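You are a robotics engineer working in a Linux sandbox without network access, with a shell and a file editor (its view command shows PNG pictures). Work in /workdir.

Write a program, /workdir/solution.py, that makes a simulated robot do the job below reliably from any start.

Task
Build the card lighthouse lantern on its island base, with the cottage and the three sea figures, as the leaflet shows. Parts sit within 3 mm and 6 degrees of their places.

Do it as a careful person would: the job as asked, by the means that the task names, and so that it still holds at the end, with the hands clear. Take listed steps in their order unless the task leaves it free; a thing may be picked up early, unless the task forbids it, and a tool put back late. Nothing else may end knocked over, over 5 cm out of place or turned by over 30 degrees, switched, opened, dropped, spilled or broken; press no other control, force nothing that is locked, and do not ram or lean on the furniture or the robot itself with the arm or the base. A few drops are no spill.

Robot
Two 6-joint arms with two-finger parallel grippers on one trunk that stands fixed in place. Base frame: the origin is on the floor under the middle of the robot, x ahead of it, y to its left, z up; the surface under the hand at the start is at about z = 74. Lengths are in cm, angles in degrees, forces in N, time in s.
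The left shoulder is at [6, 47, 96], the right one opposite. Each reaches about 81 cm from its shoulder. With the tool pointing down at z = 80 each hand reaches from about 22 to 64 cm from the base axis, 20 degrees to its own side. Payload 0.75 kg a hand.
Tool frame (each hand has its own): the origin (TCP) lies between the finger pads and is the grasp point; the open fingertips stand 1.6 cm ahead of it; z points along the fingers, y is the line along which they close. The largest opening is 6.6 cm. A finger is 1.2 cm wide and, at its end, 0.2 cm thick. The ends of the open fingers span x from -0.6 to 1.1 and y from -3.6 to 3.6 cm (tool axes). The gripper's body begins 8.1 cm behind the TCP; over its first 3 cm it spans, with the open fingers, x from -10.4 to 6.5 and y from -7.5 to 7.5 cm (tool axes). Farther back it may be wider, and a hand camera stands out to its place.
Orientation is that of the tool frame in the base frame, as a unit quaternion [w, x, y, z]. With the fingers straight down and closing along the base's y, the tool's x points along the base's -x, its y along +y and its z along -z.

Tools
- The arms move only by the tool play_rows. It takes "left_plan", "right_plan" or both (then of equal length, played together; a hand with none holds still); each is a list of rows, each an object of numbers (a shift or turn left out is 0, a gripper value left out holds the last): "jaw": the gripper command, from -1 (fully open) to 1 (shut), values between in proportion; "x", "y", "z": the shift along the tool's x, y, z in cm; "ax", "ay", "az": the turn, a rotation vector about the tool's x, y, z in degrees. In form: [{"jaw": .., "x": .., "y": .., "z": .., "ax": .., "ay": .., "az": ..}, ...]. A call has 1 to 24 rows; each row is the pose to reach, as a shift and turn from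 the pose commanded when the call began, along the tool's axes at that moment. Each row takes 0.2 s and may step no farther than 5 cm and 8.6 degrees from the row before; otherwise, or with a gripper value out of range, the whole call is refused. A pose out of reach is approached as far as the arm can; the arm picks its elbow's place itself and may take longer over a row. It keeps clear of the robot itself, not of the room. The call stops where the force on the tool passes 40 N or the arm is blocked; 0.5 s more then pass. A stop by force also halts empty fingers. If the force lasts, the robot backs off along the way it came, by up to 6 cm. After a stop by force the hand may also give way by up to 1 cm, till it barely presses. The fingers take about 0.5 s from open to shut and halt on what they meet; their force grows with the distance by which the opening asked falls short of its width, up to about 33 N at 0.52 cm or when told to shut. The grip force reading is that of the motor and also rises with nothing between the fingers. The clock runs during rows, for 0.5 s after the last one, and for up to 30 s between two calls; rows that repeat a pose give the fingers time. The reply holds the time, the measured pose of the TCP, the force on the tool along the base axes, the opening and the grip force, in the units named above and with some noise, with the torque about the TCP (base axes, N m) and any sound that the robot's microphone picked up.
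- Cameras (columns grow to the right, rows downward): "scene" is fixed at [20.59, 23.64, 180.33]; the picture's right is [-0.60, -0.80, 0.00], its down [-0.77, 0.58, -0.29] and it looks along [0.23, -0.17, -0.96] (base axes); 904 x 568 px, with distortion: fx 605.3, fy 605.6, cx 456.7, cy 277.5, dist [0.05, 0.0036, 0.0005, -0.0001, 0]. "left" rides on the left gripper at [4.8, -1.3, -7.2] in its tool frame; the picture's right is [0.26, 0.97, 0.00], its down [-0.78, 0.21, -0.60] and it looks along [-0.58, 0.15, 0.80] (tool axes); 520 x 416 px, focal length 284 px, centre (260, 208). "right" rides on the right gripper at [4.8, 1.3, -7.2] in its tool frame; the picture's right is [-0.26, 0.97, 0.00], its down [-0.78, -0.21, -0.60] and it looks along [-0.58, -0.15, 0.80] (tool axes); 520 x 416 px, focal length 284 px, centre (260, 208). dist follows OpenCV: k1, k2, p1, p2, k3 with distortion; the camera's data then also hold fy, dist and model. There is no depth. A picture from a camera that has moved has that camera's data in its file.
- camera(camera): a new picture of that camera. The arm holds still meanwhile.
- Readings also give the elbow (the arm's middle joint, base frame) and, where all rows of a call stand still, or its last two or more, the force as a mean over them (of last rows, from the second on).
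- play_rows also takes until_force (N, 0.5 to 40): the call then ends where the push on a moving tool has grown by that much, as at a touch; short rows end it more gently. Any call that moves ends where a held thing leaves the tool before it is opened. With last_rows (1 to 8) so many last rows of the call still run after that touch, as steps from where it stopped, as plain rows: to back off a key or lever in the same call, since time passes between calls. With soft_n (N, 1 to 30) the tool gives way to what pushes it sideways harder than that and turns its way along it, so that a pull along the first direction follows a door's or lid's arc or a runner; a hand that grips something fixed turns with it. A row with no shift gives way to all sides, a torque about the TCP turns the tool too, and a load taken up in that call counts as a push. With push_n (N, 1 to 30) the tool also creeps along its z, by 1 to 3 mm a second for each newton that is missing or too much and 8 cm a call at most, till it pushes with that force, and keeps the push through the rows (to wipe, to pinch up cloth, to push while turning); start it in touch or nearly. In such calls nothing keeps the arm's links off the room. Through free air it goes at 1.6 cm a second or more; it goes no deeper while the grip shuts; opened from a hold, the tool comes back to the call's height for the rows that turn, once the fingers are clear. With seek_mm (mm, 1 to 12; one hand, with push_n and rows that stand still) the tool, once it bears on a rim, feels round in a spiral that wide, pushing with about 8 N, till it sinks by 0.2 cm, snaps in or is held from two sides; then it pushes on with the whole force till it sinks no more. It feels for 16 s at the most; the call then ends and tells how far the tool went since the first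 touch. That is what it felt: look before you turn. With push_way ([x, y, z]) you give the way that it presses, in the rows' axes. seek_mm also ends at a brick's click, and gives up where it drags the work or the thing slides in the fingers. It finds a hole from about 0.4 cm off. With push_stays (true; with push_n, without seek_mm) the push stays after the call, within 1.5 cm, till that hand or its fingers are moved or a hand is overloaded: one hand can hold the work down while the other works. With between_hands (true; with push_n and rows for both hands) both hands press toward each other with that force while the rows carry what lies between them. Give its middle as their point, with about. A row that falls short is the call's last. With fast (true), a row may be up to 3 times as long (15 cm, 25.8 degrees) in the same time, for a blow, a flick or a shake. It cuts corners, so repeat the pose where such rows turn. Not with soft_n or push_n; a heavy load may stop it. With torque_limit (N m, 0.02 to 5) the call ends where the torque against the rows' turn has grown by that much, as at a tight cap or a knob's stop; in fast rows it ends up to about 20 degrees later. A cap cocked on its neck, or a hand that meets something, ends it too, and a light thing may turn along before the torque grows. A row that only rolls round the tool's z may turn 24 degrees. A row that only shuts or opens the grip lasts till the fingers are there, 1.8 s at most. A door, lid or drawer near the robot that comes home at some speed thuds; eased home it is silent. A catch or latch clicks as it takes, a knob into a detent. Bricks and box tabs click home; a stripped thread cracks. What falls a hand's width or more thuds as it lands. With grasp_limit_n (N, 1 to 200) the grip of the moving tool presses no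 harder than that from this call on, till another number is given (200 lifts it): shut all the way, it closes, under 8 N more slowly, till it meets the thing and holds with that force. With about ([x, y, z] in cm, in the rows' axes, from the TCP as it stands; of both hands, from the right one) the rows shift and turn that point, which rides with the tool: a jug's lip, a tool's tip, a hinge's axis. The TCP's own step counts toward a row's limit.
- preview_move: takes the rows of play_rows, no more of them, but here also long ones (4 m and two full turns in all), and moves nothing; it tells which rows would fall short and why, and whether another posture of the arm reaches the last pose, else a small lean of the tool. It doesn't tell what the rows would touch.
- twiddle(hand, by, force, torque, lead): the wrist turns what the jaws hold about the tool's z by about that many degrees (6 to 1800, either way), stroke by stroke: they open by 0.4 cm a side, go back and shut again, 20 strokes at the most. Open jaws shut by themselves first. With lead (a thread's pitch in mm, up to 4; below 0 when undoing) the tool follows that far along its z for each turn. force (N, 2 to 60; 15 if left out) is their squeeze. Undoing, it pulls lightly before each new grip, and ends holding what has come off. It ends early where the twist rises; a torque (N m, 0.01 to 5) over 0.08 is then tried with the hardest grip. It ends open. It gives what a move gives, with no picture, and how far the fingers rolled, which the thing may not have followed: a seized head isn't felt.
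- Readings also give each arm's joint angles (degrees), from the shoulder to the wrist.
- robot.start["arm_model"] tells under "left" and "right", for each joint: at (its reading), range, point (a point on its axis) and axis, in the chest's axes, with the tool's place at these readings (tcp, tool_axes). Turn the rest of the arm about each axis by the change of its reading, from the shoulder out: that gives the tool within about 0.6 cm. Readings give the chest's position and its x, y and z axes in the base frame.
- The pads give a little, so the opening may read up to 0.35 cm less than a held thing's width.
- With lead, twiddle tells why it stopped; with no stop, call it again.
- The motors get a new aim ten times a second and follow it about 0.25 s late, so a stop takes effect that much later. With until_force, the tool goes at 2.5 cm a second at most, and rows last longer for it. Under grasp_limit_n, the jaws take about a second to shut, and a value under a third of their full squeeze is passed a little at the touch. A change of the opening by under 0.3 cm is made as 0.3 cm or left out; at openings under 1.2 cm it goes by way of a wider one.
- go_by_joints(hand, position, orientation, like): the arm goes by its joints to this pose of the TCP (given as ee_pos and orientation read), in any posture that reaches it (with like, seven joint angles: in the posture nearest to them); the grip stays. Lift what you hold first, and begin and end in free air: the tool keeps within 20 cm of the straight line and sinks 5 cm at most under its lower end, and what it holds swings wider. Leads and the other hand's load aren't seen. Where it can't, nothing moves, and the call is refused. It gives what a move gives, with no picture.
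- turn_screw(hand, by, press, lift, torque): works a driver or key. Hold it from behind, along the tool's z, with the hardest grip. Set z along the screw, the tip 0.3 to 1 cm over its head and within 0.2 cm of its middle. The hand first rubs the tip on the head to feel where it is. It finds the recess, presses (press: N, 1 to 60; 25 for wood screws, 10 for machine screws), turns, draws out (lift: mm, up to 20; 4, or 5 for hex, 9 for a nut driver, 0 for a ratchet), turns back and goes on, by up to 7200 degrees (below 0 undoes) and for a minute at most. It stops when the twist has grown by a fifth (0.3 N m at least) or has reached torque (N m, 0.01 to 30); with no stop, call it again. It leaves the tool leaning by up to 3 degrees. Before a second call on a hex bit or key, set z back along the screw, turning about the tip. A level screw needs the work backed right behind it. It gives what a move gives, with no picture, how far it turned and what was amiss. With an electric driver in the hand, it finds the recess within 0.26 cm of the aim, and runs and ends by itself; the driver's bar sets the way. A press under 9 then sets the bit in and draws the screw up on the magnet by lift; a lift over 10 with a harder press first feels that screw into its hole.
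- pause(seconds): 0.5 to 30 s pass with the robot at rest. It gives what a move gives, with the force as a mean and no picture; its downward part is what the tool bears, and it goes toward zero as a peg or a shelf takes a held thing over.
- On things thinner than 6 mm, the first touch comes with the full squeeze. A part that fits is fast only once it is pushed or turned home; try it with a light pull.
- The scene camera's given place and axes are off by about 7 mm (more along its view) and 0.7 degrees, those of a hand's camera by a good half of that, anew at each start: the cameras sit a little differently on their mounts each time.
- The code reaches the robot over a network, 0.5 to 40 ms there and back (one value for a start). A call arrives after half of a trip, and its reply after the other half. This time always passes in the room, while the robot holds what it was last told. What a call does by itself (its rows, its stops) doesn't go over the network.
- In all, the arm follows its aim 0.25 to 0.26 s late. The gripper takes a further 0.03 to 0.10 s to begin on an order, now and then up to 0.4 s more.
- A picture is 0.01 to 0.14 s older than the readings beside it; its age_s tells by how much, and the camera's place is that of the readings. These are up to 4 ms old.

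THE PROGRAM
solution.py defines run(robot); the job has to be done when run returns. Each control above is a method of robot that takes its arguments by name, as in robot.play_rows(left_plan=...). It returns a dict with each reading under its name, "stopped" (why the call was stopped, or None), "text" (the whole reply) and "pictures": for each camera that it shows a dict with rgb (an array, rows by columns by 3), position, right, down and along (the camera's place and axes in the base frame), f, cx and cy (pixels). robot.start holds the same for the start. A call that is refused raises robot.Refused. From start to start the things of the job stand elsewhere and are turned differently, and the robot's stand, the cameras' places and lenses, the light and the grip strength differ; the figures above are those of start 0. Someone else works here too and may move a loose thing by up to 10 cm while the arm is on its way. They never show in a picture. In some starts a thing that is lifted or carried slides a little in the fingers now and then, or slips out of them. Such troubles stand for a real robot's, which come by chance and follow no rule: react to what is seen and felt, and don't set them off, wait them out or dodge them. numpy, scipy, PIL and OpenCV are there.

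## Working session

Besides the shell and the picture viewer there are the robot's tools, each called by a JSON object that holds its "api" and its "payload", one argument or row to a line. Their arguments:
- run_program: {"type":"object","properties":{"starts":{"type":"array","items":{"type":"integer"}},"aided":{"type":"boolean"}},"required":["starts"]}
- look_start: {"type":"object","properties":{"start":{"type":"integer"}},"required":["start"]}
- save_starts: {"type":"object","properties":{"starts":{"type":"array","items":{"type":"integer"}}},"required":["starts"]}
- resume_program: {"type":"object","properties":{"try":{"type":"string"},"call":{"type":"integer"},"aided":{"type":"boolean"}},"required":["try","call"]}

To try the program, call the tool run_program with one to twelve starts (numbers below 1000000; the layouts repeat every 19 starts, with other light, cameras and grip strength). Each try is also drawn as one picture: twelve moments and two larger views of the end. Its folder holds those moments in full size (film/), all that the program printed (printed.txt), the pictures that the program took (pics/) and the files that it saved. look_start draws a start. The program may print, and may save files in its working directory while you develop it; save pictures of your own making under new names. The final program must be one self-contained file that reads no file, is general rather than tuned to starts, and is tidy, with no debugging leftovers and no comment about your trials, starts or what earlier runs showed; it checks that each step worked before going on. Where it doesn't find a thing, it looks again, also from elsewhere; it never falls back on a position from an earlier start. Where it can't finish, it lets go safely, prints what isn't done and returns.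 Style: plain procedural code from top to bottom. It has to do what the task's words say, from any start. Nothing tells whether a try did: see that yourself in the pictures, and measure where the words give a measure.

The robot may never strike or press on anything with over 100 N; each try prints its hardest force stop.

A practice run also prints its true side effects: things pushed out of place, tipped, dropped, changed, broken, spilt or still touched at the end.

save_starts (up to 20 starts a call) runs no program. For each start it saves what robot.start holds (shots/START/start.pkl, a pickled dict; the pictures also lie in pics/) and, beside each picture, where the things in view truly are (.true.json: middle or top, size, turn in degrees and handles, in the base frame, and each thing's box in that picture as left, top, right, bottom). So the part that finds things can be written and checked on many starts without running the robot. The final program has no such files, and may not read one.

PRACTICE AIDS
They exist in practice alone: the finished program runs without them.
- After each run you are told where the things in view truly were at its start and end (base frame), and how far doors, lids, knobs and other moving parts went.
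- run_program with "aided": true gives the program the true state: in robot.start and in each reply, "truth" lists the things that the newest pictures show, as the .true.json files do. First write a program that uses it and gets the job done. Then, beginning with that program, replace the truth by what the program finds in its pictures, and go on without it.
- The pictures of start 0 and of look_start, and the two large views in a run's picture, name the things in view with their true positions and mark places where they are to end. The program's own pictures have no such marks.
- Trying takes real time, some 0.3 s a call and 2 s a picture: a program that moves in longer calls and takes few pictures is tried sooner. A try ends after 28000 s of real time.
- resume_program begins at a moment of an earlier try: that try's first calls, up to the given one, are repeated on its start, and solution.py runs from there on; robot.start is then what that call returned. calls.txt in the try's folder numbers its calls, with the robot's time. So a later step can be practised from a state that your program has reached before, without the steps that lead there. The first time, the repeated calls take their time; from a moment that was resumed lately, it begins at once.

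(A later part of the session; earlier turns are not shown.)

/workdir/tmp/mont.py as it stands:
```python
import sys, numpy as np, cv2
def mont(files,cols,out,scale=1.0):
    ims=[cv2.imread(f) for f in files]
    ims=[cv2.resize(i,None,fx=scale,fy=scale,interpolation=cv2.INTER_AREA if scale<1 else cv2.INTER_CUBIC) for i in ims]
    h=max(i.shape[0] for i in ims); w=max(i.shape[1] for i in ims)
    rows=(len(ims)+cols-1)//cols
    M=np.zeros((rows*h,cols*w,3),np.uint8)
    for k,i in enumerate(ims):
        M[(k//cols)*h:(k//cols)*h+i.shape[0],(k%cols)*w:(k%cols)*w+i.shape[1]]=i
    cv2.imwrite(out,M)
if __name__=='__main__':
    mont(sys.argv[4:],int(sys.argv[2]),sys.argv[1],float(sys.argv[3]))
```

View /workdir/tmp/m1.png

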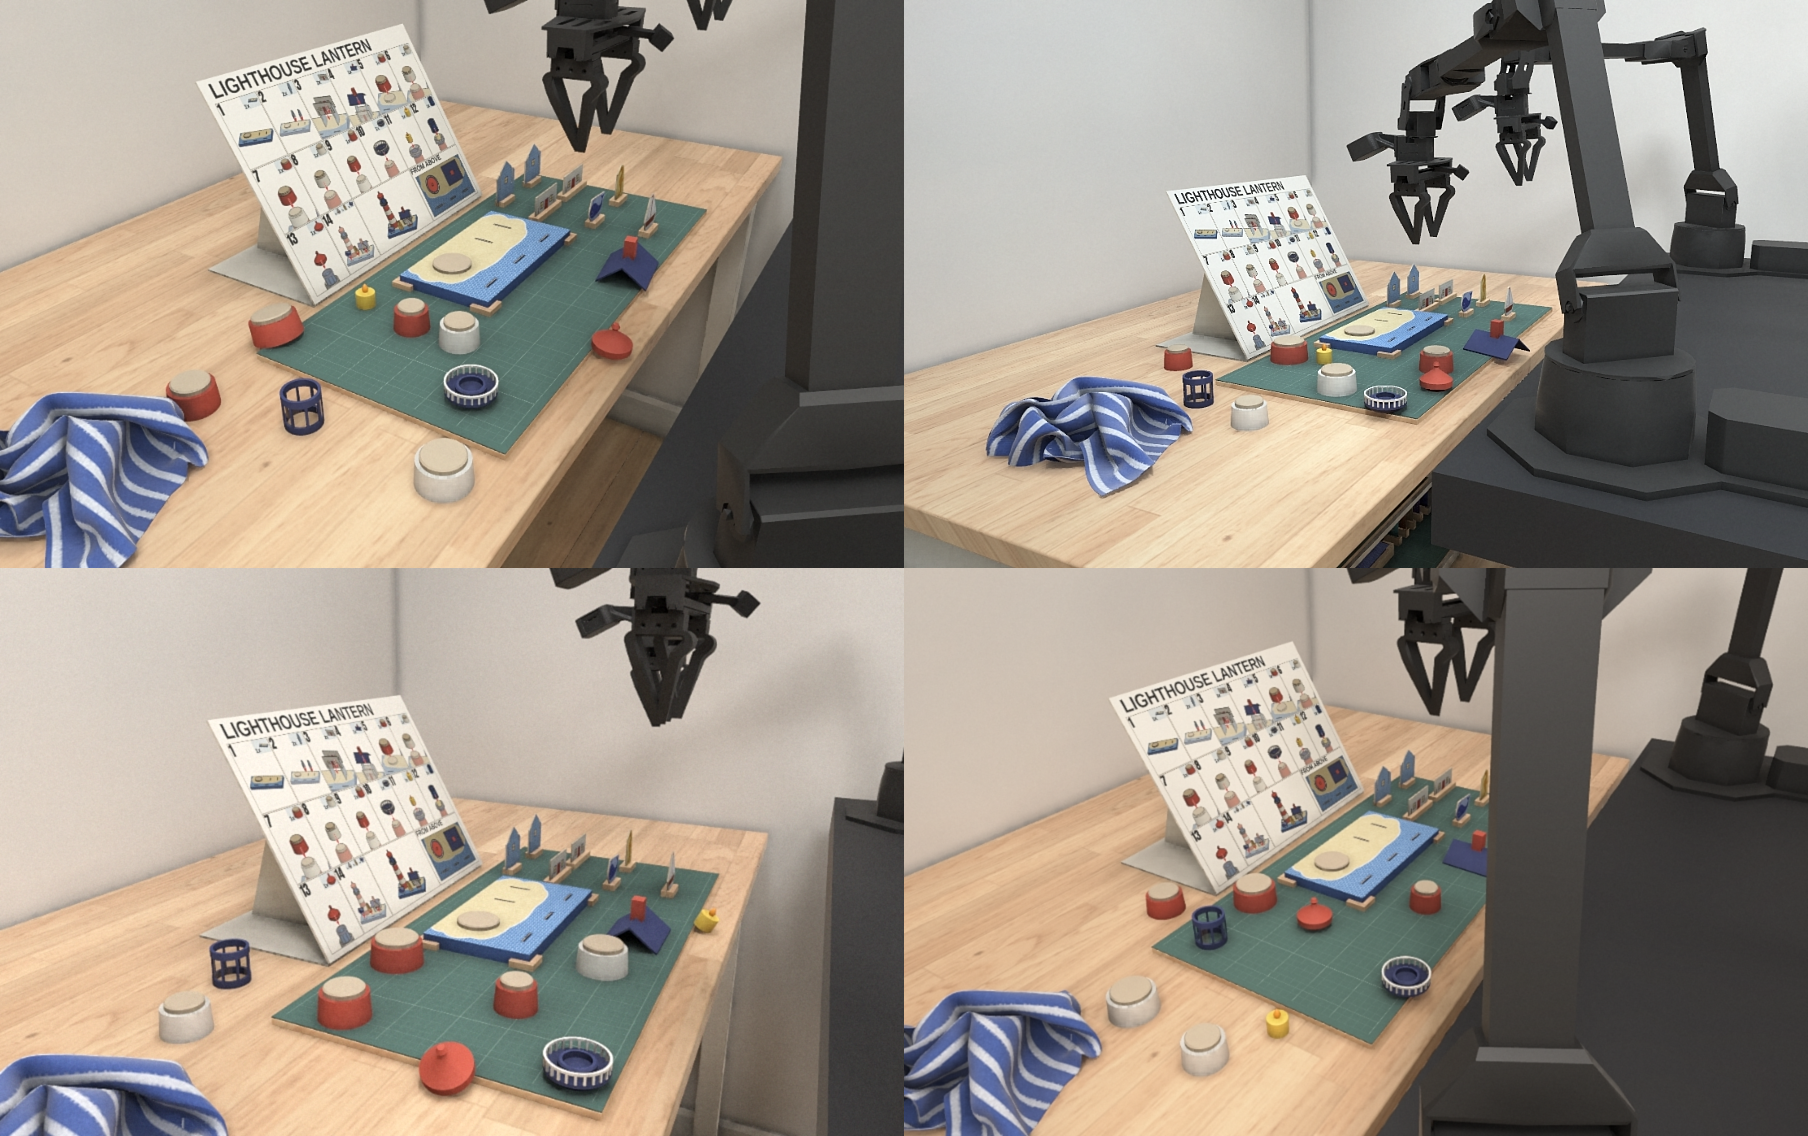

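View /workdir/tmp/leaf.png

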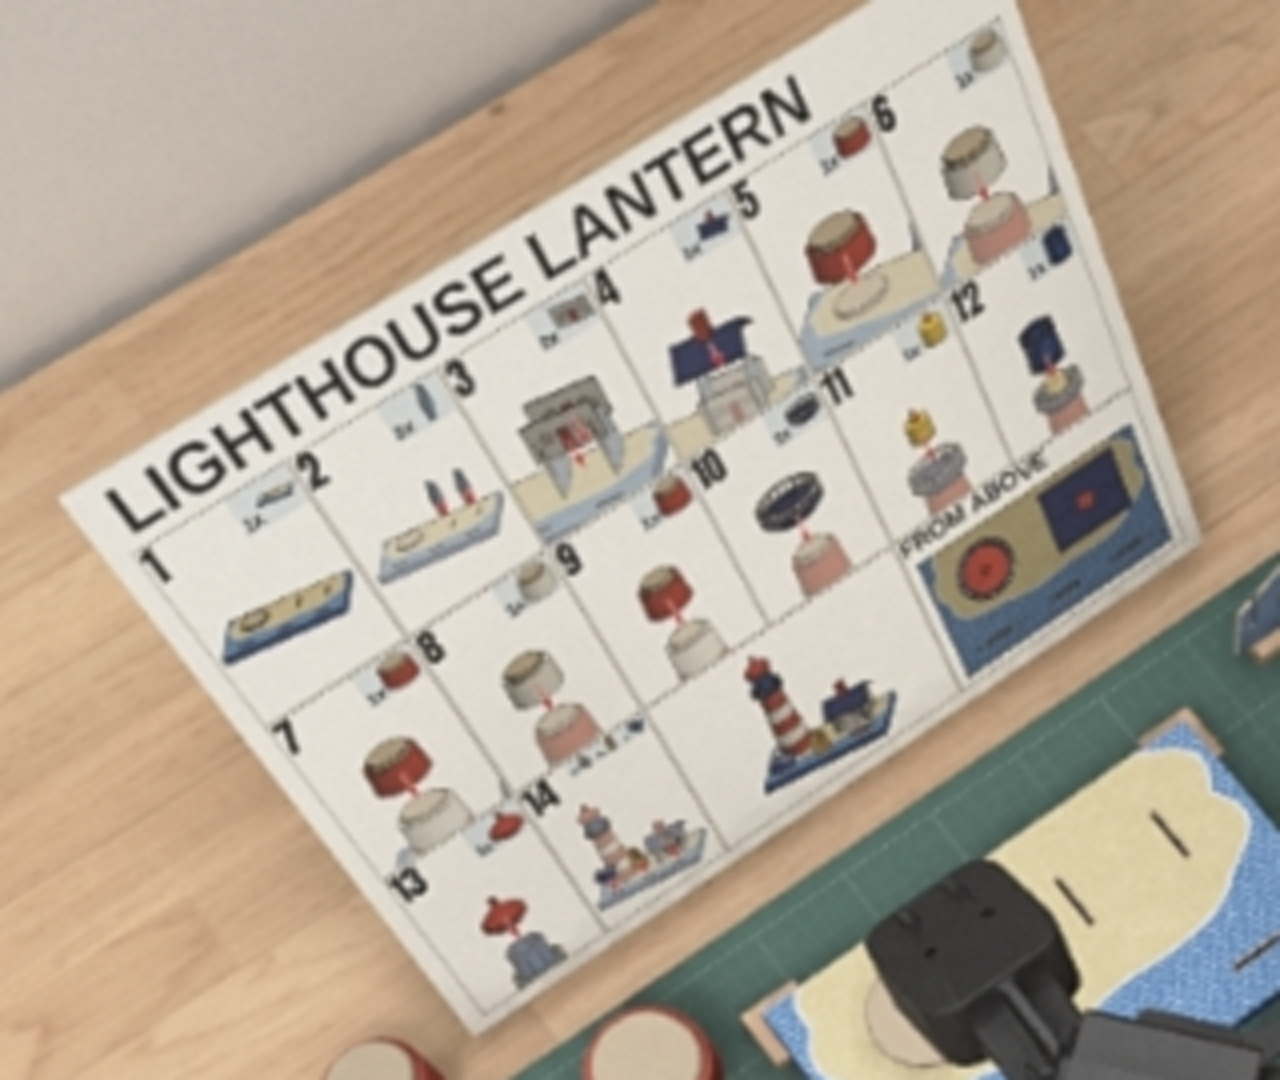

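```bash
cd /workdir && python3 tmp/mont.py tmp/m2.png 3 0.72 shots/{5,6,7,8,9,10,11,12,13}/pics/000_scene.png; python3 tmp/mont.py tmp/m3.png 3 0.72 shots/{14,15,16,17,18}/pics/000_scene.png; python3 - <<'E'
import pickle,json
for s in range(19):
    d=pickle.load(open(f'/workdir/shots/{s}/start.pkl','rb'))
    p=d['pictures']['scene']
    print(s,p['position'],p['along'],p['f'],p['rgb'].shape,d['left_ee_pos'],d['right_ee_pos'],d['chest position'],d['arm_model']['left']['point'][1], d['pictures']['left']['f'],d['pictures']['right']['f'], [k for k in d['pictures']['left'] if k not in ('position','right','down','along','f','cx','cy','rgb')])
names=set()
for s in range(19):
    for c in ('scene','left','right'):
        d=json.load(open(f'/workdir/shots/{s}/pics/000_{c}.true.json'))
        for t in d['things']: names.add((t['name'],tuple(t['size']),tuple(k for k in t if k!='box')))
for n in sorted(names): print(n)
E
```

```text
0 [ 20.59  23.64 180.33] [ 0.229  -0.1722 -0.9581] 605.3 (568, 904, 3) [33.29, 12.11, 103.42] [33.17, -12.43, 103.7] [0.0, 0.0, 96.0] [6.0, 47.0, 0.0] 283.9 283.9 ['age_s']
1 [  6.21  78.89 123.83] [ 0.4583 -0.7463 -0.4827] 762.4 (568, 904, 3) [32.97, 12.86, 101.54] [31.51, -16.14, 107.56] [0.02, 0.0, 95.98] [6.0, 47.0, 0.0] 283.9 283.9 ['age_s']
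2 [ -4.54 113.08 111.73] [ 0.4727 -0.8594 -0.1949] 762.4 (568, 904, 3) [39.42, 14.04, 96.25] [32.89, -13.11, 102.57] [0.0, 0.01, 96.01] [6.0, 47.0, 0.0] 283.9 283.9 ['age_s']
3 [ 19.12  80.06 110.5 ] [ 0.431  -0.8554 -0.2873] 736.2 (568, 904, 3) [33.07, 12.76, 104.37] [40.19, -20.28, 100.24] [-0.0, -0.0, 96.01] [6.0, 47.0, 0.0] 283.9 283.9 ['age_s']
4 [  0.27  70.44 126.32] [ 0.4607 -0.7515 -0.4722] 670.9 (568, 904, 3) [27.65, 8.83, 107.52] [29.88, -19.01, 109.28] [0.01, -0.01, 96.01] [6.0, 47.0, 0.0] 283.9 283.9 ['age_s']
5 [  7.29  80.95 119.16] [ 0.4568 -0.7959 -0.3974] 674.9 (568, 904, 3) [27.07, 10.53, 106.67] [32.03, -15.02, 102.15] [0.0, 0.01, 95.99] [6.0, 47.0, 0.0] 283.9 283.9 ['age_s']
6 [ 20.5  -16.78 175.78] [ 0.2603  0.2029 -0.944 ] 711.5 (568, 904, 3) [33.18, 12.27, 103.43] [31.19, -16.74, 108.17] [-0.01, -0.01, 95.99] [6.0, 47.0, 0.0] 283.9 283.9 ['age_s']
7 [ 18.39  81.91 121.93] [ 0.3206 -0.8441 -0.4299] 671.4 (568, 904, 3) [32.41, 14.34, 102.44] [37.57, -18.27, 101.12] [0.01, -0.0, 96.0] [6.0, 47.0, 0.0] 283.9 283.9 ['age_s']
8 [ -0.29  83.04 116.46] [ 0.5451 -0.7518 -0.3711] 672.7 (568, 904, 3) [34.56, 7.51, 101.98] [37.34, -18.78, 100.17] [0.01, 0.0, 96.0] [6.0, 47.0, 0.0] 283.9 283.9 ['age_s']
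9 [ -0.99  74.3  126.63] [ 0.4954 -0.7345 -0.4638] 690.0 (568, 904, 3) [27.44, 9.45, 106.45] [35.54, -22.09, 104.21] [-0.01, 0.01, 96.0] [6.0, 47.0, 0.0] 283.9 283.9 ['age_s']
10 [  9.26  80.67 113.17] [ 0.4678 -0.8252 -0.3165] 732.2 (568, 904, 3) [27.18, 10.16, 107.31] [31.77, -15.58, 104.11] [0.02, -0.02, 96.01] [6.0, 47.0, 0.0] 283.9 283.9 ['age_s']
11 [  1.49  80.57 127.54] [ 0.3951 -0.7695 -0.5017] 630.1 (568, 904, 3) [31.47, 16.32, 107.92] [27.0, -10.58, 107.48] [0.01, 0.02, 96.0] [6.0, 47.0, 0.0] 283.9 283.9 ['age_s']
12 [  0.37 111.09 112.5 ] [ 0.3795 -0.8992 -0.2178] 762.4 (568, 904, 3) [35.16, 3.97, 99.27] [42.58, -36.0, 100.03] [-0.0, -0.01, 95.98] [6.0, 47.0, 0.0] 283.9 283.9 ['age_s']
13 [ -1.09  81.06 119.7 ] [ 0.472  -0.8025 -0.365 ] 762.4 (568, 904, 3) [33.32, 12.11, 100.52] [38.72, -15.69, 96.3] [-0.02, 0.0, 95.99] [6.0, 47.0, 0.0] 283.9 283.9 ['age_s']
14 [ 23.05  88.58 105.52] [ 0.2781 -0.9279 -0.2484] 706.3 (568, 904, 3) [33.01, 12.75, 103.82] [34.8, -23.23, 103.51] [-0.01, -0.0, 96.0] [6.0, 47.0, 0.0] 283.9 283.9 ['age_s']
15 [  0.38 112.45 141.38] [ 0.317  -0.8456 -0.4295] 762.4 (568, 904, 3) [28.18, 7.13, 107.64] [38.85, -23.9, 99.17] [-0.01, -0.01, 95.98] [6.0, 47.0, 0.0] 283.9 283.9 ['age_s']
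16 [ -2.21 111.95 132.77] [ 0.4116 -0.8295 -0.3775] 762.4 (568, 904, 3) [26.36, 12.18, 108.39] [33.4, -11.78, 105.36] [0.0, 0.01, 96.0] [6.0, 47.0, 0.0] 283.9 283.9 ['age_s']
17 [-40.38  84.46 211.84] [ 0.4872 -0.4853 -0.7261] 762.4 (568, 904, 3) [34.69, 6.84, 96.18] [30.93, -17.32, 108.54] [-0.01, 0.0, 96.02] [6.0, 47.0, 0.0] 283.9 283.9 ['age_s']
18 [ -1.37  82.78 119.96] [ 0.4174 -0.8149 -0.4023] 726.0 (568, 904, 3) [37.63, 18.2, 99.86] [31.72, -15.81, 105.73] [0.0, 0.01, 96.01] [6.0, 47.0, 0.0] 283.9 283.9 ['age_s']
('battery tea light', (2.4, 2.4, 3.1), ('name', 'centre', 'size', 'yaw', 'tilt', 'foot_top_z'))
('cottage gable', (5.6, 7.2, 0.2), ('name', 'centre', 'size', 'yaw', 'tilt', 'foot_top_z'))
('cottage roof', (8.4, 6.6, 5.0), ('name', 'centre', 'size', 'yaw', 'tilt', 'foot_top_z'))
('cottage wall', (7.2, 4.0, 0.2), ('name', 'centre', 'size', 'yaw', 'tilt', 'foot_top_z'))
('lantern dome', (4.6, 4.6, 3.8), ('name', 'centre', 'size', 'yaw', 'tilt', 'foot_top_z'))
('lantern glazing', (4.0, 4.0, 4.0), ('name', 'centre', 'size', 'yaw', 'tilt', 'foot_top_z'))
('medium tower drum', (5.2, 5.2, 3.2), ('name', 'centre', 'size', 'yaw', 'tilt', 'foot_top_z'))
('narrow tower drum', (4.8, 4.8, 3.2), ('name', 'centre', 'size', 'yaw', 'tilt', 'foot_top_z'))
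('narrowest tower drum', (4.4, 4.4, 3.2), ('name', 'centre', 'size', 'yaw', 'tilt', 'foot_top_z'))
('seahorse figure', (3.2, 6.4, 0.2), ('name', 'centre', 'size', 'yaw', 'tilt', 'foot_top_z'))
('tower gallery', (5.6, 5.6, 2.0), ('name', 'centre', 'size', 'yaw', 'tilt', 'foot_top_z'))
('whale figure', (5.6, 4.6, 0.2), ('name', 'centre', 'size', 'yaw', 'tilt', 'foot_top_z'))
('wide tower drum', (5.6, 5.6, 3.2), ('name', 'centre', 'size', 'yaw', 'tilt', 'foot_top_z'))
('widest tower drum', (6.0, 6.0, 3.2), ('name', 'centre', 'size', 'yaw', 'tilt', 'foot_top_z'))
```

View /workdir/tmp/m2.png

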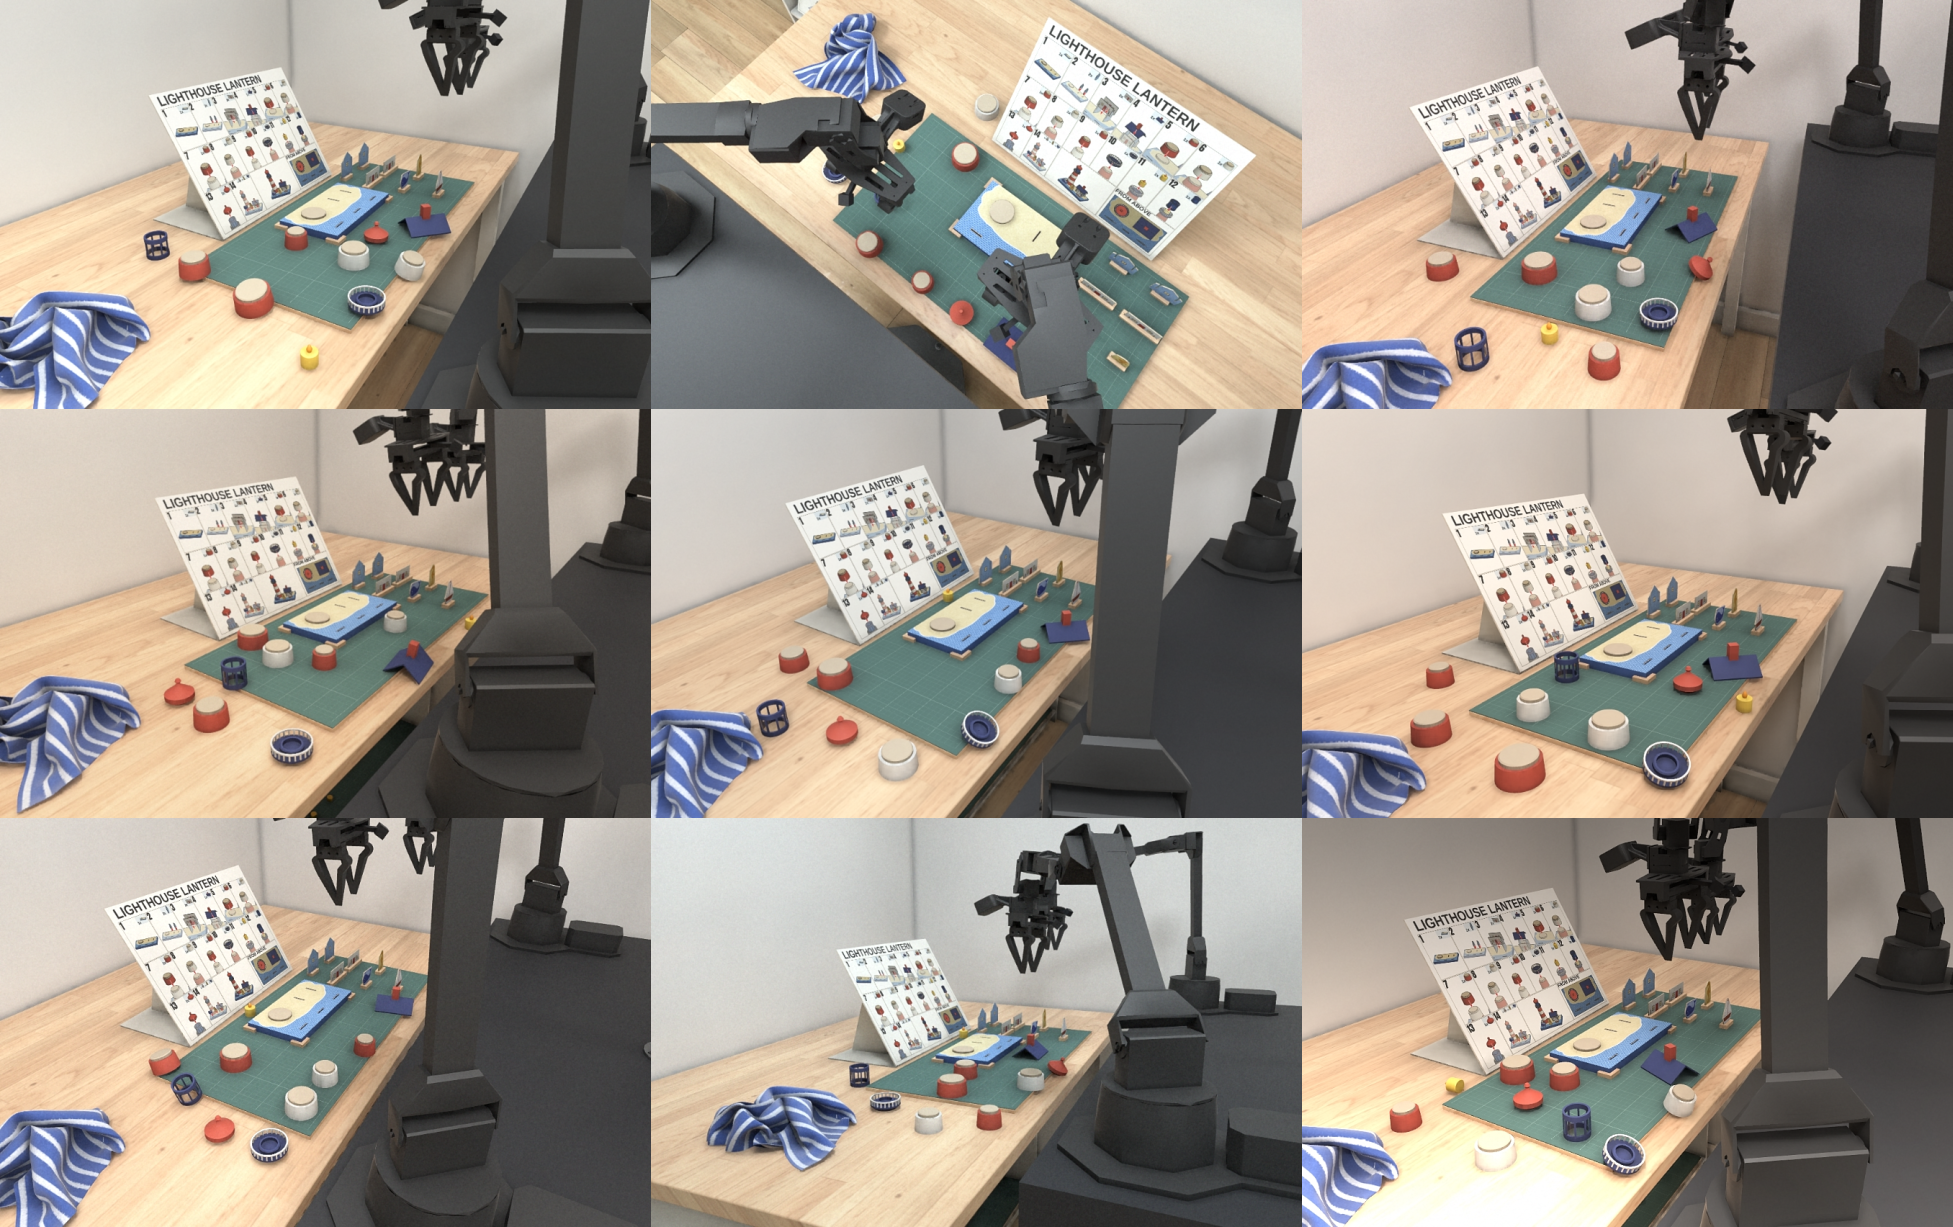

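```bash
cd /workdir && mkdir -p dev && cat > dev/lib0.py <<'E'
import numpy as np, cv2, pickle, os, time
from scipy.spatial.transform import Rotation as Rot
np.set_printoptions(precision=2,suppress=True,linewidth=160)
S={}
def q2R(q): return Rot.from_quat([q[1],q[2],q[3],q[0]]).as_matrix()
def rv(v): return Rot.from_rotvec(np.radians(v)).as_matrix()
def vr(R): return np.degrees(Rot.from_matrix(R).as_rotvec())
DOWN=np.diag([-1.,1,-1])
def pose(h,r=None):
    r=r or S['r']; return np.array(r[h+'_ee_pos']),q2R(r[h+'_orientation'])
def init(robot):
    S['robot']=robot; S['r']=robot.start; S['cmd']={h:pose(h) for h in ('left','right')}; S['log']=[]
def go(h,p,R,jaw=None,step=3.,turn=7.,hold=0,**kw):
    p=np.array(p,float)
    while True:
        p0,R0=S['cmd'][h]
        d=R0.T@(p-p0); w=vr(R0.T@R)
        n=max(1,int(np.ceil(max(np.linalg.norm(d)/step,np.linalg.norm(w)/turn))))
        m=min(n,24-hold)
        rows=[dict(zip(('x','y','z','ax','ay','az'),map(float,np.r_[d,w]*(k+1)/n))) for k in range(m)]
        rows+= [dict(rows[-1]) for _ in range(hold)]
        if jaw is not None:
            for r in rows: r['jaw']=jaw
        r=S['robot'].play_rows(**{h+'_plan':rows},**kw); S['r']=r
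        S['cmd'][h]=(p0+R0@d*m/n,R0@rv(w*m/n))
        if m==n or r['stopped']: break
    pm,Rm=pose(h)
    print(h,'t',r['t'],'tgt',p,'err',pm-p,'rot',vr(Rm@R.T),'F',r[h+'_ft_force'],'stop',r['stopped'],'J',r[h+'_joint angles'],list(r.get('pictures',{})))
    return r
def shot(c,name):
    r=S['robot'].camera(camera=c)
    d=dict(r); 
    pickle.dump({'r':S['r'] if 'left_ee_pos' not in r else {k:v for k,v in r.items() if k!='pictures'},'pic':r['pictures'][c]},open(name+'.pkl','wb'))
    cv2.imwrite(name+'.png',r['pictures'][c]['rgb'][:,:,::-1])
    return r
E
cat dev/lib0.py > solution.py; cat >> solution.py <<'E'
def run(robot):
    init(robot)
    print(os.getcwd(), [a for a in dir(robot) if not a.startswith('_')])
    print(robot.start.keys())
    r=go('left',[35,30,103],DOWN)
    print(r['text']); print(r.keys())
    r=shot('scene','s0'); print(r['text']); print(r.keys())
    Rl=rv([0,-35,0])@DOWN
    for k,(y,z,x) in enumerate([(-10,98,58),(0,98,58),(8,98,58),(-10,88,55),(0,88,55),(8,88,55)]):
        go('right',[x,y,z],Rl,hold=1)
        shot('right',f'leaf{k}')
    go('right',[45,0,92],DOWN,hold=1); shot('right','base0')
    go('right',[50,0,84],DOWN,hold=1); shot('right','base1')
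    go('right',[50,-10,90],DOWN,hold=1)
    go('right',[50,-20,88],DOWN,hold=1); shot('right','cards0')
    go('right',[35,-20,88],DOWN,hold=1); shot('right','cards1')
E
```

```text
(no output)
```

{"api": "run_program", "payload": {
  "starts": [0],
  "aided": true
}}

```text
start 0: the program ran to its end; ended at 20 s after 23 calls; force stops 0; side effects: none; picture: runs/002_start0/film.png
truly, at the start (base frame, cm): widest tower drum middle [59.7, 20.5, 76.5], turned 91.0 degrees; wide tower drum middle [41.6, 32.8, 76.5], turned -122.0 degrees; medium tower drum middle [66.2, 30.6, 76.1], turned 91.0 degrees; narrow tower drum middle [33.2, 15.8, 76.5], turned 128.0 degrees; narrowest tower drum middle [63.6, 42.6, 75.6], turned 69.0 degrees; tower gallery middle [30.5, 30.7, 75.5], turned 175.0 degrees; battery tea light middle [59.0, 35.7, 76.4], turned -156.0 degrees; lantern glazing middle [35.8, 42.7, 76.0], turned -170.0 degrees; lantern dome middle [46.8, 21.0, 76.8], turned -16.0 degrees; cottage gable middle [60.5, -16.0, 78.5], turned -90.0 degrees; cottage gable middle [60.5, -25.5, 78.5], turned -90.0 degrees; cottage wall middle [53.0, -15.4, 76.9], turned -90.0 degrees; cottage wall middle [53.0, -25.4, 76.9], turned -90.0 degrees; cottage roof middle [39.2, -4.4, 77.4], turned 32.0 degrees; whale figure middle [45.0, -16.2, 77.2], turned -90.0 degrees; seahorse figure middle [45.0, -25.5, 78.1], turned -90.0 degrees
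truly, at the end (base frame, cm): widest tower drum middle [59.7, 20.5, 76.5], turned 91.0 degrees; wide tower drum middle [41.6, 32.8, 76.5], turned -122.0 degrees; medium tower drum middle [66.2, 30.6, 76.1], turned 91.0 degrees; narrow tower drum middle [33.2, 15.8, 76.5], turned 128.0 degrees; narrowest tower drum middle [63.6, 42.6, 75.6], turned 69.0 degrees; tower gallery middle [30.5, 30.7, 75.5], turned 175.0 degrees; battery tea light middle [59.0, 35.7, 76.4], turned -156.0 degrees; lantern glazing middle [35.8, 42.7, 76.0], turned -170.0 degrees; lantern dome middle [46.8, 21.0, 76.8], turned -16.0 degrees; cottage gable middle [60.5, -16.0, 78.5], turned -90.0 degrees; cottage gable middle [60.5, -25.5, 78.5], turned -90.0 degrees; cottage wall middle [53.0, -15.4, 76.9], turned -90.0 degrees; cottage wall middle [53.0, -25.4, 76.9], turned -90.0 degrees; cottage roof middle [39.2, -4.4, 77.4], turned 32.0 degrees; whale figure middle [45.0, -16.2, 77.2], turned -90.0 degrees; seahorse figure middle [45.0, -25.5, 78.1], turned -90.0 degrees
 0.1
right_joint angles: [51.9, 16.5, 0.0, 72.4, 0.0, 91.8, 51.8]
right_elbow: [14.78, -35.79, 123.12]
left joints allow a turn about the tool's z of: [200.0, -140.0]
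chest position: [0.0, 0.0, 96.0]
chest axes: [[1.0, 0.0, 0.0], [0.0, 1.0, 0.0], [0.0, 0.0, 1.0]]
dict_keys(['stopped', 'text', 't', 'left_ee_pos', 'left_orientation', 'left_ft_force', 'left_torque', 'left_opening', 'left_gripper_force', 'left_joint angles', 'left_elbow', 'right_ee_pos', 'right_orientation', 'right_ft_force', 'right_torque', 'right_opening', 'right_gripper_force', 'right_joint angles', 'right_elbow', "left joints allow a turn about the tool's z of", 'chest position', 'chest axes', 'truth', 'pictures'])
taken
dict_keys(['stopped', 'text', 'taken', 'truth', 'pictures'])
right t 4.4 tgt [ 58. -10.  98.] err [-0.37  0.24  0.31] rot [ 0.54  0.81 -0.19] F [-10.9, -9.3, -2.4] stop None J [42.6, 43.3, 0.0, 44.6, -24.1, 67.2, 47.4] []
right t 5.5 tgt [58.  0. 98.] err [-0.08 -6.03  0.68] rot [ 0.76 -0.06 -0.12] F [-5.4, -5.8, -1.0] stop None J [45.2, 57.5, 0.0, 17.2, -24.1, 79.6, 44.5] []
right t 6.2 tgt [58.  8. 98.] err [ -0.23 -14.12  -0.28] rot [-0.29  1.03 -0.21] F [-4.6, -6.4, -0.9] stop None J [45.3, 58.9, 0.0, 15.9, -24.0, 81.0, 44.0] []
right t 8.7 tgt [ 55. -10.  88.] err [ -0.21 -13.29  -1.27] rot [-0.29  1.39  0.15] F [7.0, 6.0, -2.6] stop None J [32.2, 28.1, 0.0, 94.8, -33.6, 32.4, 56.6] []
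right t 10.3 tgt [55.  0. 88.] err [ -0.11 -14.     0.11] rot [0.18 0.2  0.18] F [-5.7, -7.4, 0.0] stop None J [41.3, 36.1, 0.0, 77.9, -33.0, 43.2, 60.9] []
right t 11.7 tgt [55.  8. 88.] err [ -0.27 -13.83   0.17] rot [ 0.25  0.2  -0.04] F [-8.1, -9.5, 0.0] stop None J [47.7, 48.3, 0.0, 55.1, -30.6, 55.5, 60.7] []
right t 13.5 tgt [45.  0. 92.] err [ -0.19 -13.5   -1.46] rot [-0.46  1.15  0.34] F [8.5, 8.2, -1.0] stop None J [40.7, 35.8, 0.0, 66.5, 0.4, 79.0, 40.3] []
right t 15.1 tgt [50.  0. 84.] err [ -0.42 -13.8    0.12] rot [0.23 0.46 0.34] F [-9.3, -6.1, 0.6] stop None J [37.1, 46.9, 0.0, 58.7, 0.5, 74.6, 36.7] []
right t 16.6 tgt [ 50. -10.  90.] err [ -0.43 -13.78  -1.59] rot [-0.34  1.72  0.  ] F [9.5, 5.8, -0.6] stop None J [27.9, 33.4, 0.0, 74.9, 0.5, 73.4, 27.6] []
right t 18.2 tgt [ 50. -20.  88.] err [ -0.41 -13.56  -1.56] rot [0.11 1.83 0.11] F [10.5, 3.4, 0.1] stop None J [16.9, 28.0, 0.0, 88.3, 0.7, 65.5, 16.4] []
right t 20.0 tgt [ 35. -20.  88.] err [ -0.2  -13.73  -0.5 ] rot [0.23 1.03 0.  ] F [5.9, 2.7, -0.8] stop None J [24.3, 4.1, 0.0, 122.9, 0.8, 54.0, 23.8] []
```

```bash
cd /workdir && ls -R runs/002_start0 | head -60; head -30 runs/002_start0/printed.txt; cat runs/002_start0/calls.txt | cut -c1-200 | head
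```

```text
runs/002_start0:
base0.pkl
base0.png
base1.pkl
base1.png
calls.txt
cards0.pkl
cards0.png
cards1.pkl
cards1.png
film
film.png
leaf0.pkl
leaf0.png
leaf1.pkl
leaf1.png
leaf2.pkl
leaf2.png
leaf3.pkl
leaf3.png
leaf4.pkl
leaf4.png
leaf5.pkl
leaf5.png
pics
printed.txt
s0.pkl
s0.png
solution.py

runs/002_start0/film:
00_0s.png
01_0s.png
02_2s.png
03_2s.png
04_2s.png
05_9s.png
06_9s.png
07_15s.png
08_15s.png
09_15s.png
10_20s.png
11_20s.png

runs/002_start0/pics:
000_left.json
000_left.png
000_right.json
000_right.png
000_scene.json
000_scene.png
002_scene.json
002_scene.png
004_right.json
004_right.png
006_right.json
006_right.png
008_right.json
008_right.png
011_right.json
/workdir/runs/002_start0 ['Refused', 'start']
dict_keys(['stopped', 'text', 't', 'left_ee_pos', 'left_orientation', 'left_ft_force', 'left_torque', 'left_opening', 'left_gripper_force', 'left_joint angles', 'left_elbow', 'right_ee_pos', 'right_orientation', 'right_ft_force', 'right_torque', 'right_opening', 'right_gripper_force', 'right_joint angles', 'right_elbow', 'chest position', 'chest axes', 'truth', 'pictures', 'arm_model'])
left t 1.8 tgt [ 35.  30. 103.] err [ 0.12 -0.41 -0.32] rot [0.11 0.57 0.  ] F [6.4, -2.9, 2.9] stop None J [30.7, -3.0, 0.0, 99.9, 0.2, 83.8, 30.6] []
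t: 1.8
left_ee_pos: [35.12, 29.59, 102.68]
left_orientation: [-0.005, 0.0, 1.0, 0.001]
left_ft_force: [6.4, -2.9, 2.9]
left_torque: [0.07, 0.19, 0.02]
left_opening: 6.59
left_gripper_force: 0.1
left_joint angles: [30.7, -3.0, 0.0, 99.9, 0.2, 83.8, 30.6]
left_elbow: [9.8, 44.8, 126.29]
right_ee_pos: [33.19, -12.41, 103.68]
right_orientation: [-0.003, 0.0, 1.0, -0.005]
right_ft_force: [1.9, 2.6, 2.6]
right_torque: [-0.13, 0.1, 0.0]
right_opening: 6.59
right_gripper_force: 0.1
right_joint angles: [51.9, 16.5, 0.0, 72.4, 0.0, 91.8, 51.8]
right_elbow: [14.78, -35.79, 123.12]
left joints allow a turn about the tool's z of: [200.0, -140.0]
chest position: [0.0, 0.0, 96.0]
chest axes: [[1.0, 0.0, 0.0], [0.0, 1.0, 0.0], [0.0, 0.0, 1.0]]
dict_keys(['stopped', 'text', 't', 'left_ee_pos', 'left_orientation', 'left_ft_force', 'left_torque', 'left_opening', 'left_gripper_force', 'left_joint angles', 'left_elbow', 'right_ee_pos', 'right_orientation', 'right_ft_force', 'right_torque', 'right_opening', 'right_gripper_force', 'right_joint angles', 'right_elbow', "left joints allow a turn about the tool's z of", 'chest position', 'chest axes', 'truth', 'pictures'])
taken
dict_keys(['stopped', 'text', 'taken', 'truth', 'pictures'])
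right t 4.4 tgt [ 58. -10.  98.] err [-0.37  0.24  0.31] rot [ 0.54  0.81 -0.19] F [-10.9, -9.3, -2.4] stop None J [42.6, 43.3, 0.0, 44.6, -24.1, 67.2, 47.4] []
right t 5.5 tgt [58.  0. 98.] err [-0.08 -6.03  0.68] rot [ 0.76 -0.06 -0.12] F [-5.4, -5.8, -1.0] stop None J [45.2, 57.5, 0.0, 17.2, -24.1, 79.6, 44.5] []
right t 6.2 tgt [58.  8. 98.] err [ -0.23 -14.12  -0.28] rot [-0.29  1.03 -0.21] F [-4.6, -6.4, -0.9] stop None J [45.3, 58.9, 0.0, 15.9, -24.0, 81.0, 44.0] []
right t 8.7 tgt [ 55. -10.  88.] err [ -0.21 -13.29  -1.27] rot [-0.29  1.39  0.15] F [7.0, 6.0, -2.6] stop None J [32.2, 28.1, 0.0, 94.8, -33.6, 32.4, 56.6] []
1 1.8 s play_rows
2 1.8 s camera
3 4.4 s play_rows
4 4.4 s camera
5 5.5 s play_rows
6 5.5 s camera
7 6.2 s play_rows
8 6.3 s camera
9 8.7 s play_rows
10 8.7 s camera
```

View /workdir/runs/002_start0/film.png

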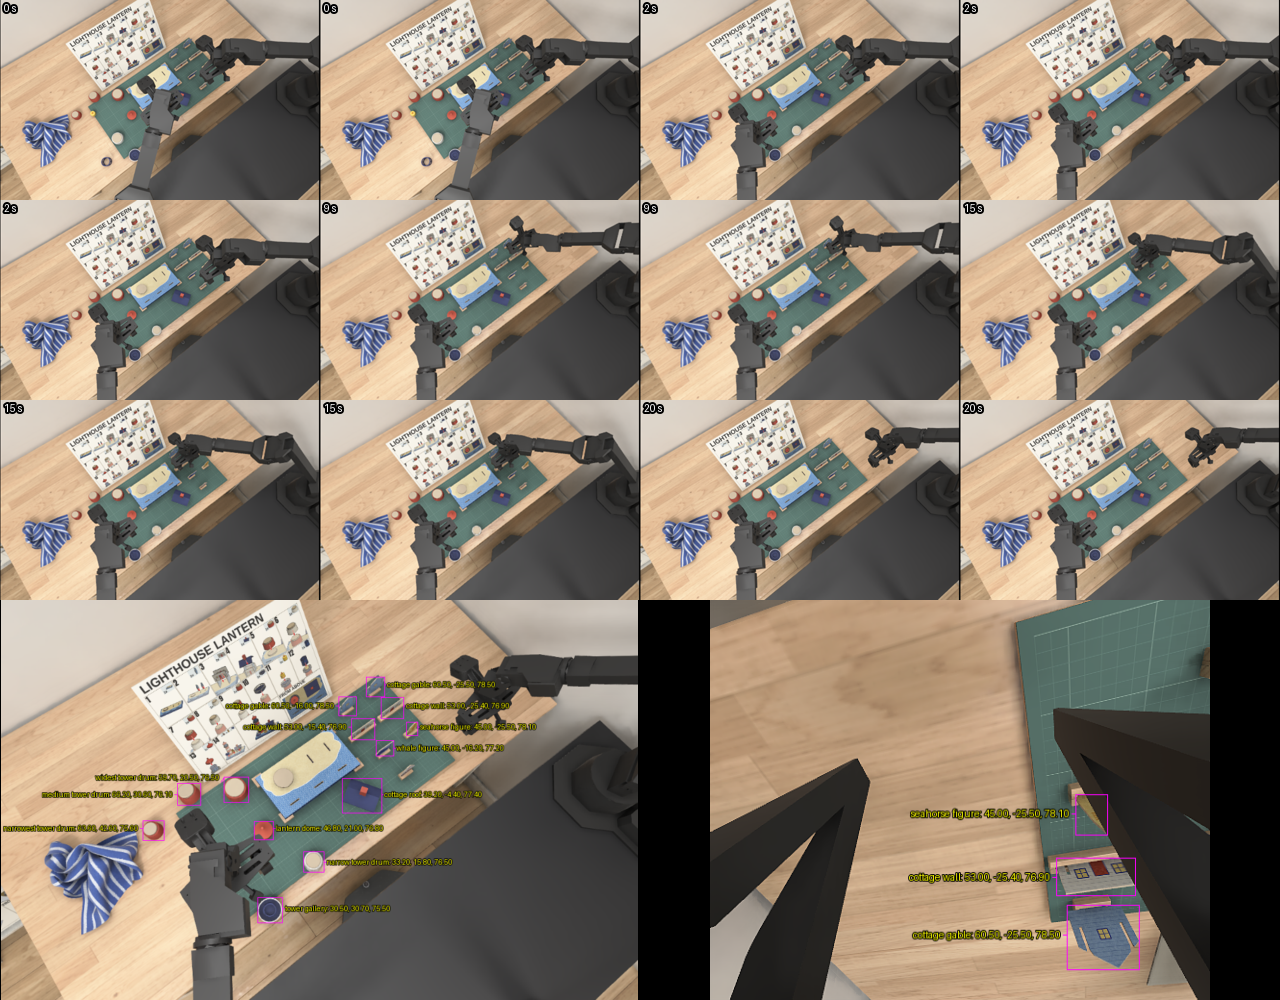

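```bash
cd /workdir && python3 - <<'E'
import cv2,numpy as np
ims=[cv2.rotate(cv2.imread(f'runs/002_start0/{n}.png'),cv2.ROTATE_180) for n in ('leaf1','leaf5','base1','cards0')]
ims=[cv2.resize(i,None,fx=1.6,fy=1.6,interpolation=cv2.INTER_CUBIC) for i in ims]
cv2.imwrite('tmp/a.png',np.vstack([np.hstack(ims[:2]),np.hstack(ims[2:])]))
E
```

```text
(no output)
```

View /workdir/tmp/a.png

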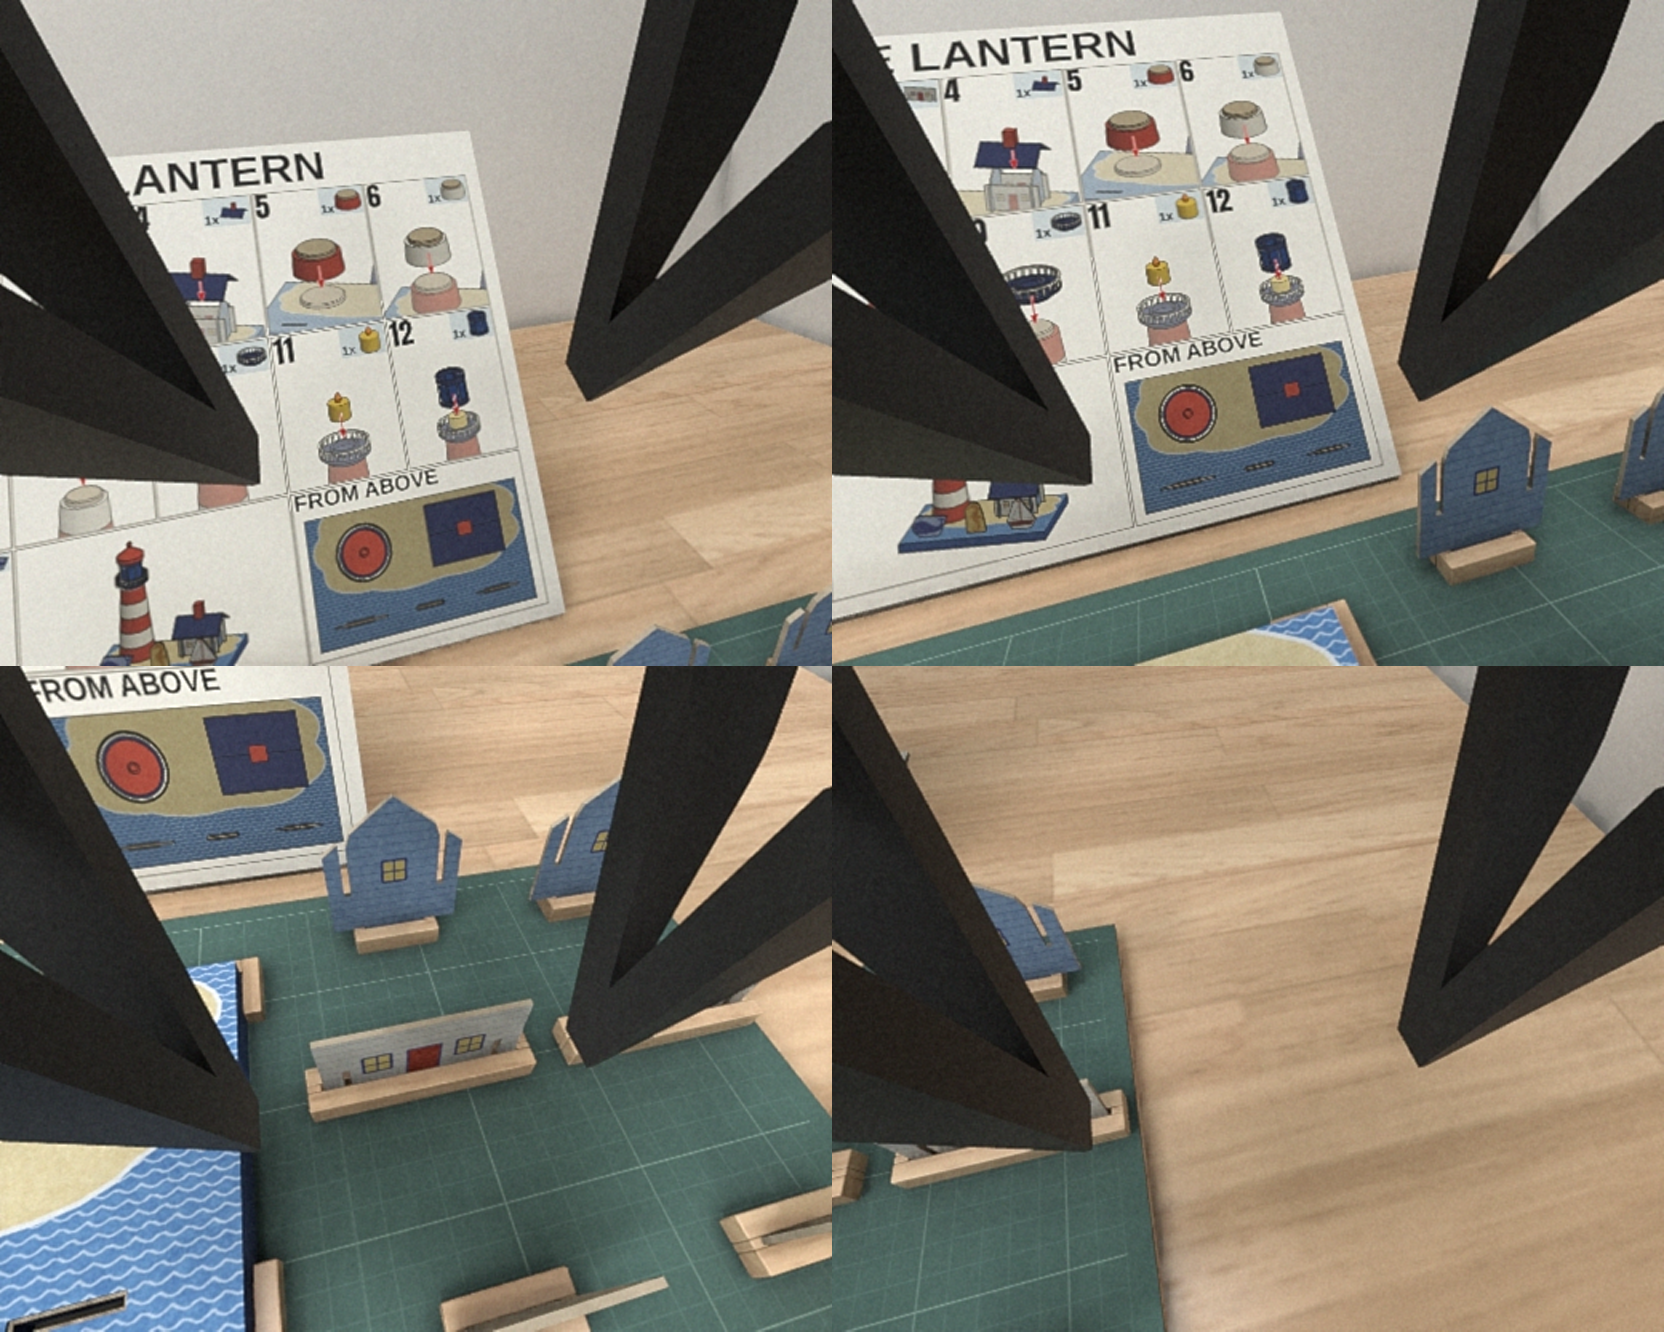

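```bash
cd /workdir && cat > dev/kin0.py <<'E'
JI=[0,1,3,4,5,6]
def fk(h,q,model=None):
    m=(model or S['model'])[h]
    R=np.eye(3); t=np.zeros(3); axes=[]; pts=[]
    for k,i in enumerate(JI):
        a=np.array(m['axis'][i]); a=a/np.linalg.norm(a); p=np.array(m['point'][i])+[0,0,96]
        axes.append(R@a); pts.append(R@p+t)
        Q=rv(a*(q[k]-m['at'][i])); t=t+R@(p-Q@p); R=R@Q
    T=Rot.from_matrix(np.array(m['tool_axes']).T).as_matrix()
    P=R@(np.array(m['tcp'])+[0,0,96])+t
    J=np.array([np.r_[np.cross(a,P-p)*np.pi/180,a] for a,p in zip(axes,pts)]).T
    return P,R@T,J
def ik(h,p,R,q,model=None):
    q=np.array(q,float)
    for _ in range(40):
        P,Q,J=fk(h,q,model); e=np.r_[p-P,vr(R@Q.T)]
        if np.abs(e).max()<1e-5: break
        d=np.linalg.solve(J.T@J+1e-6*np.eye(6),J.T@e); q+=d*min(1,20/np.abs(d).max())
    return q
def joints(h,r=None): return np.array((r or S['r'])[h+'_joint angles'])[JI]
def R2q(R):
    q=Rot.from_matrix(R).as_quat(); return [float(q[3]),*map(float,q[:3])]
E
cat dev/lib0.py dev/kin0.py > solution.py; cat >> solution.py <<'E'
def rows_to(h,poses,**kw):
    p0,R0=S['cmd'][h]
    rows=[dict(zip(('x','y','z','ax','ay','az'),map(float,np.r_[R0.T@(p-p0),vr(R0.T@R)]))) for p,R in poses]
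    r=S['robot'].play_rows(**{h+'_plan':rows},**kw); S['r']=r; S['cmd'][h]=poses[-1]
    return r
def rep(h,tag):
    r=S['r']; p,R=pose(h); qm=ik(h,p,R,joints(h)); qc=ik(h,*S['cmd'][h],qm)
    print(tag,'t',r['t'],'pos',p,'qm',qm,'c-m',qc-qm,'F',r[h+'_ft_force'],r[h+'_torque'],r['stopped'] or '')
    S['log'].append((tag,qm,qc,{k:v for k,v in r.items() if k not in('pictures','truth')}))
    return qm,qc
def run(robot):
    init(robot); S['model']=robot.start['arm_model']
    h='right'
    print(fk(h,joints(h))[0],pose(h)[0])
    R=rv([0,-30,0])@DOWN; p=np.array([50,-10,90.])
    r=robot.go_by_joints(hand=h,position=list(p),orientation=R2q(R)); S['r']=r; print(r['text'])
    S['cmd'][h]=(p,R); qm,qc=rep(h,'gbj')
    S['r']=robot.pause(seconds=2); rep(h,'pause')
    S['r']=robot.pause(seconds=10); rep(h,'pause')
    for j in range(6):
        for d in [1,2,2.2,2.4,1.5,0.5,-.5,-1.5,-2.5,-2.7,0]:
            q=qc.copy(); q[j]+=d
            rows_to(h,[fk(h,q)[:2]]); rep(h,f'j{j} {d:5.1f}')
    pickle.dump(S['log'],open('log.pkl','wb'))
E
```

```text
(no output)
```

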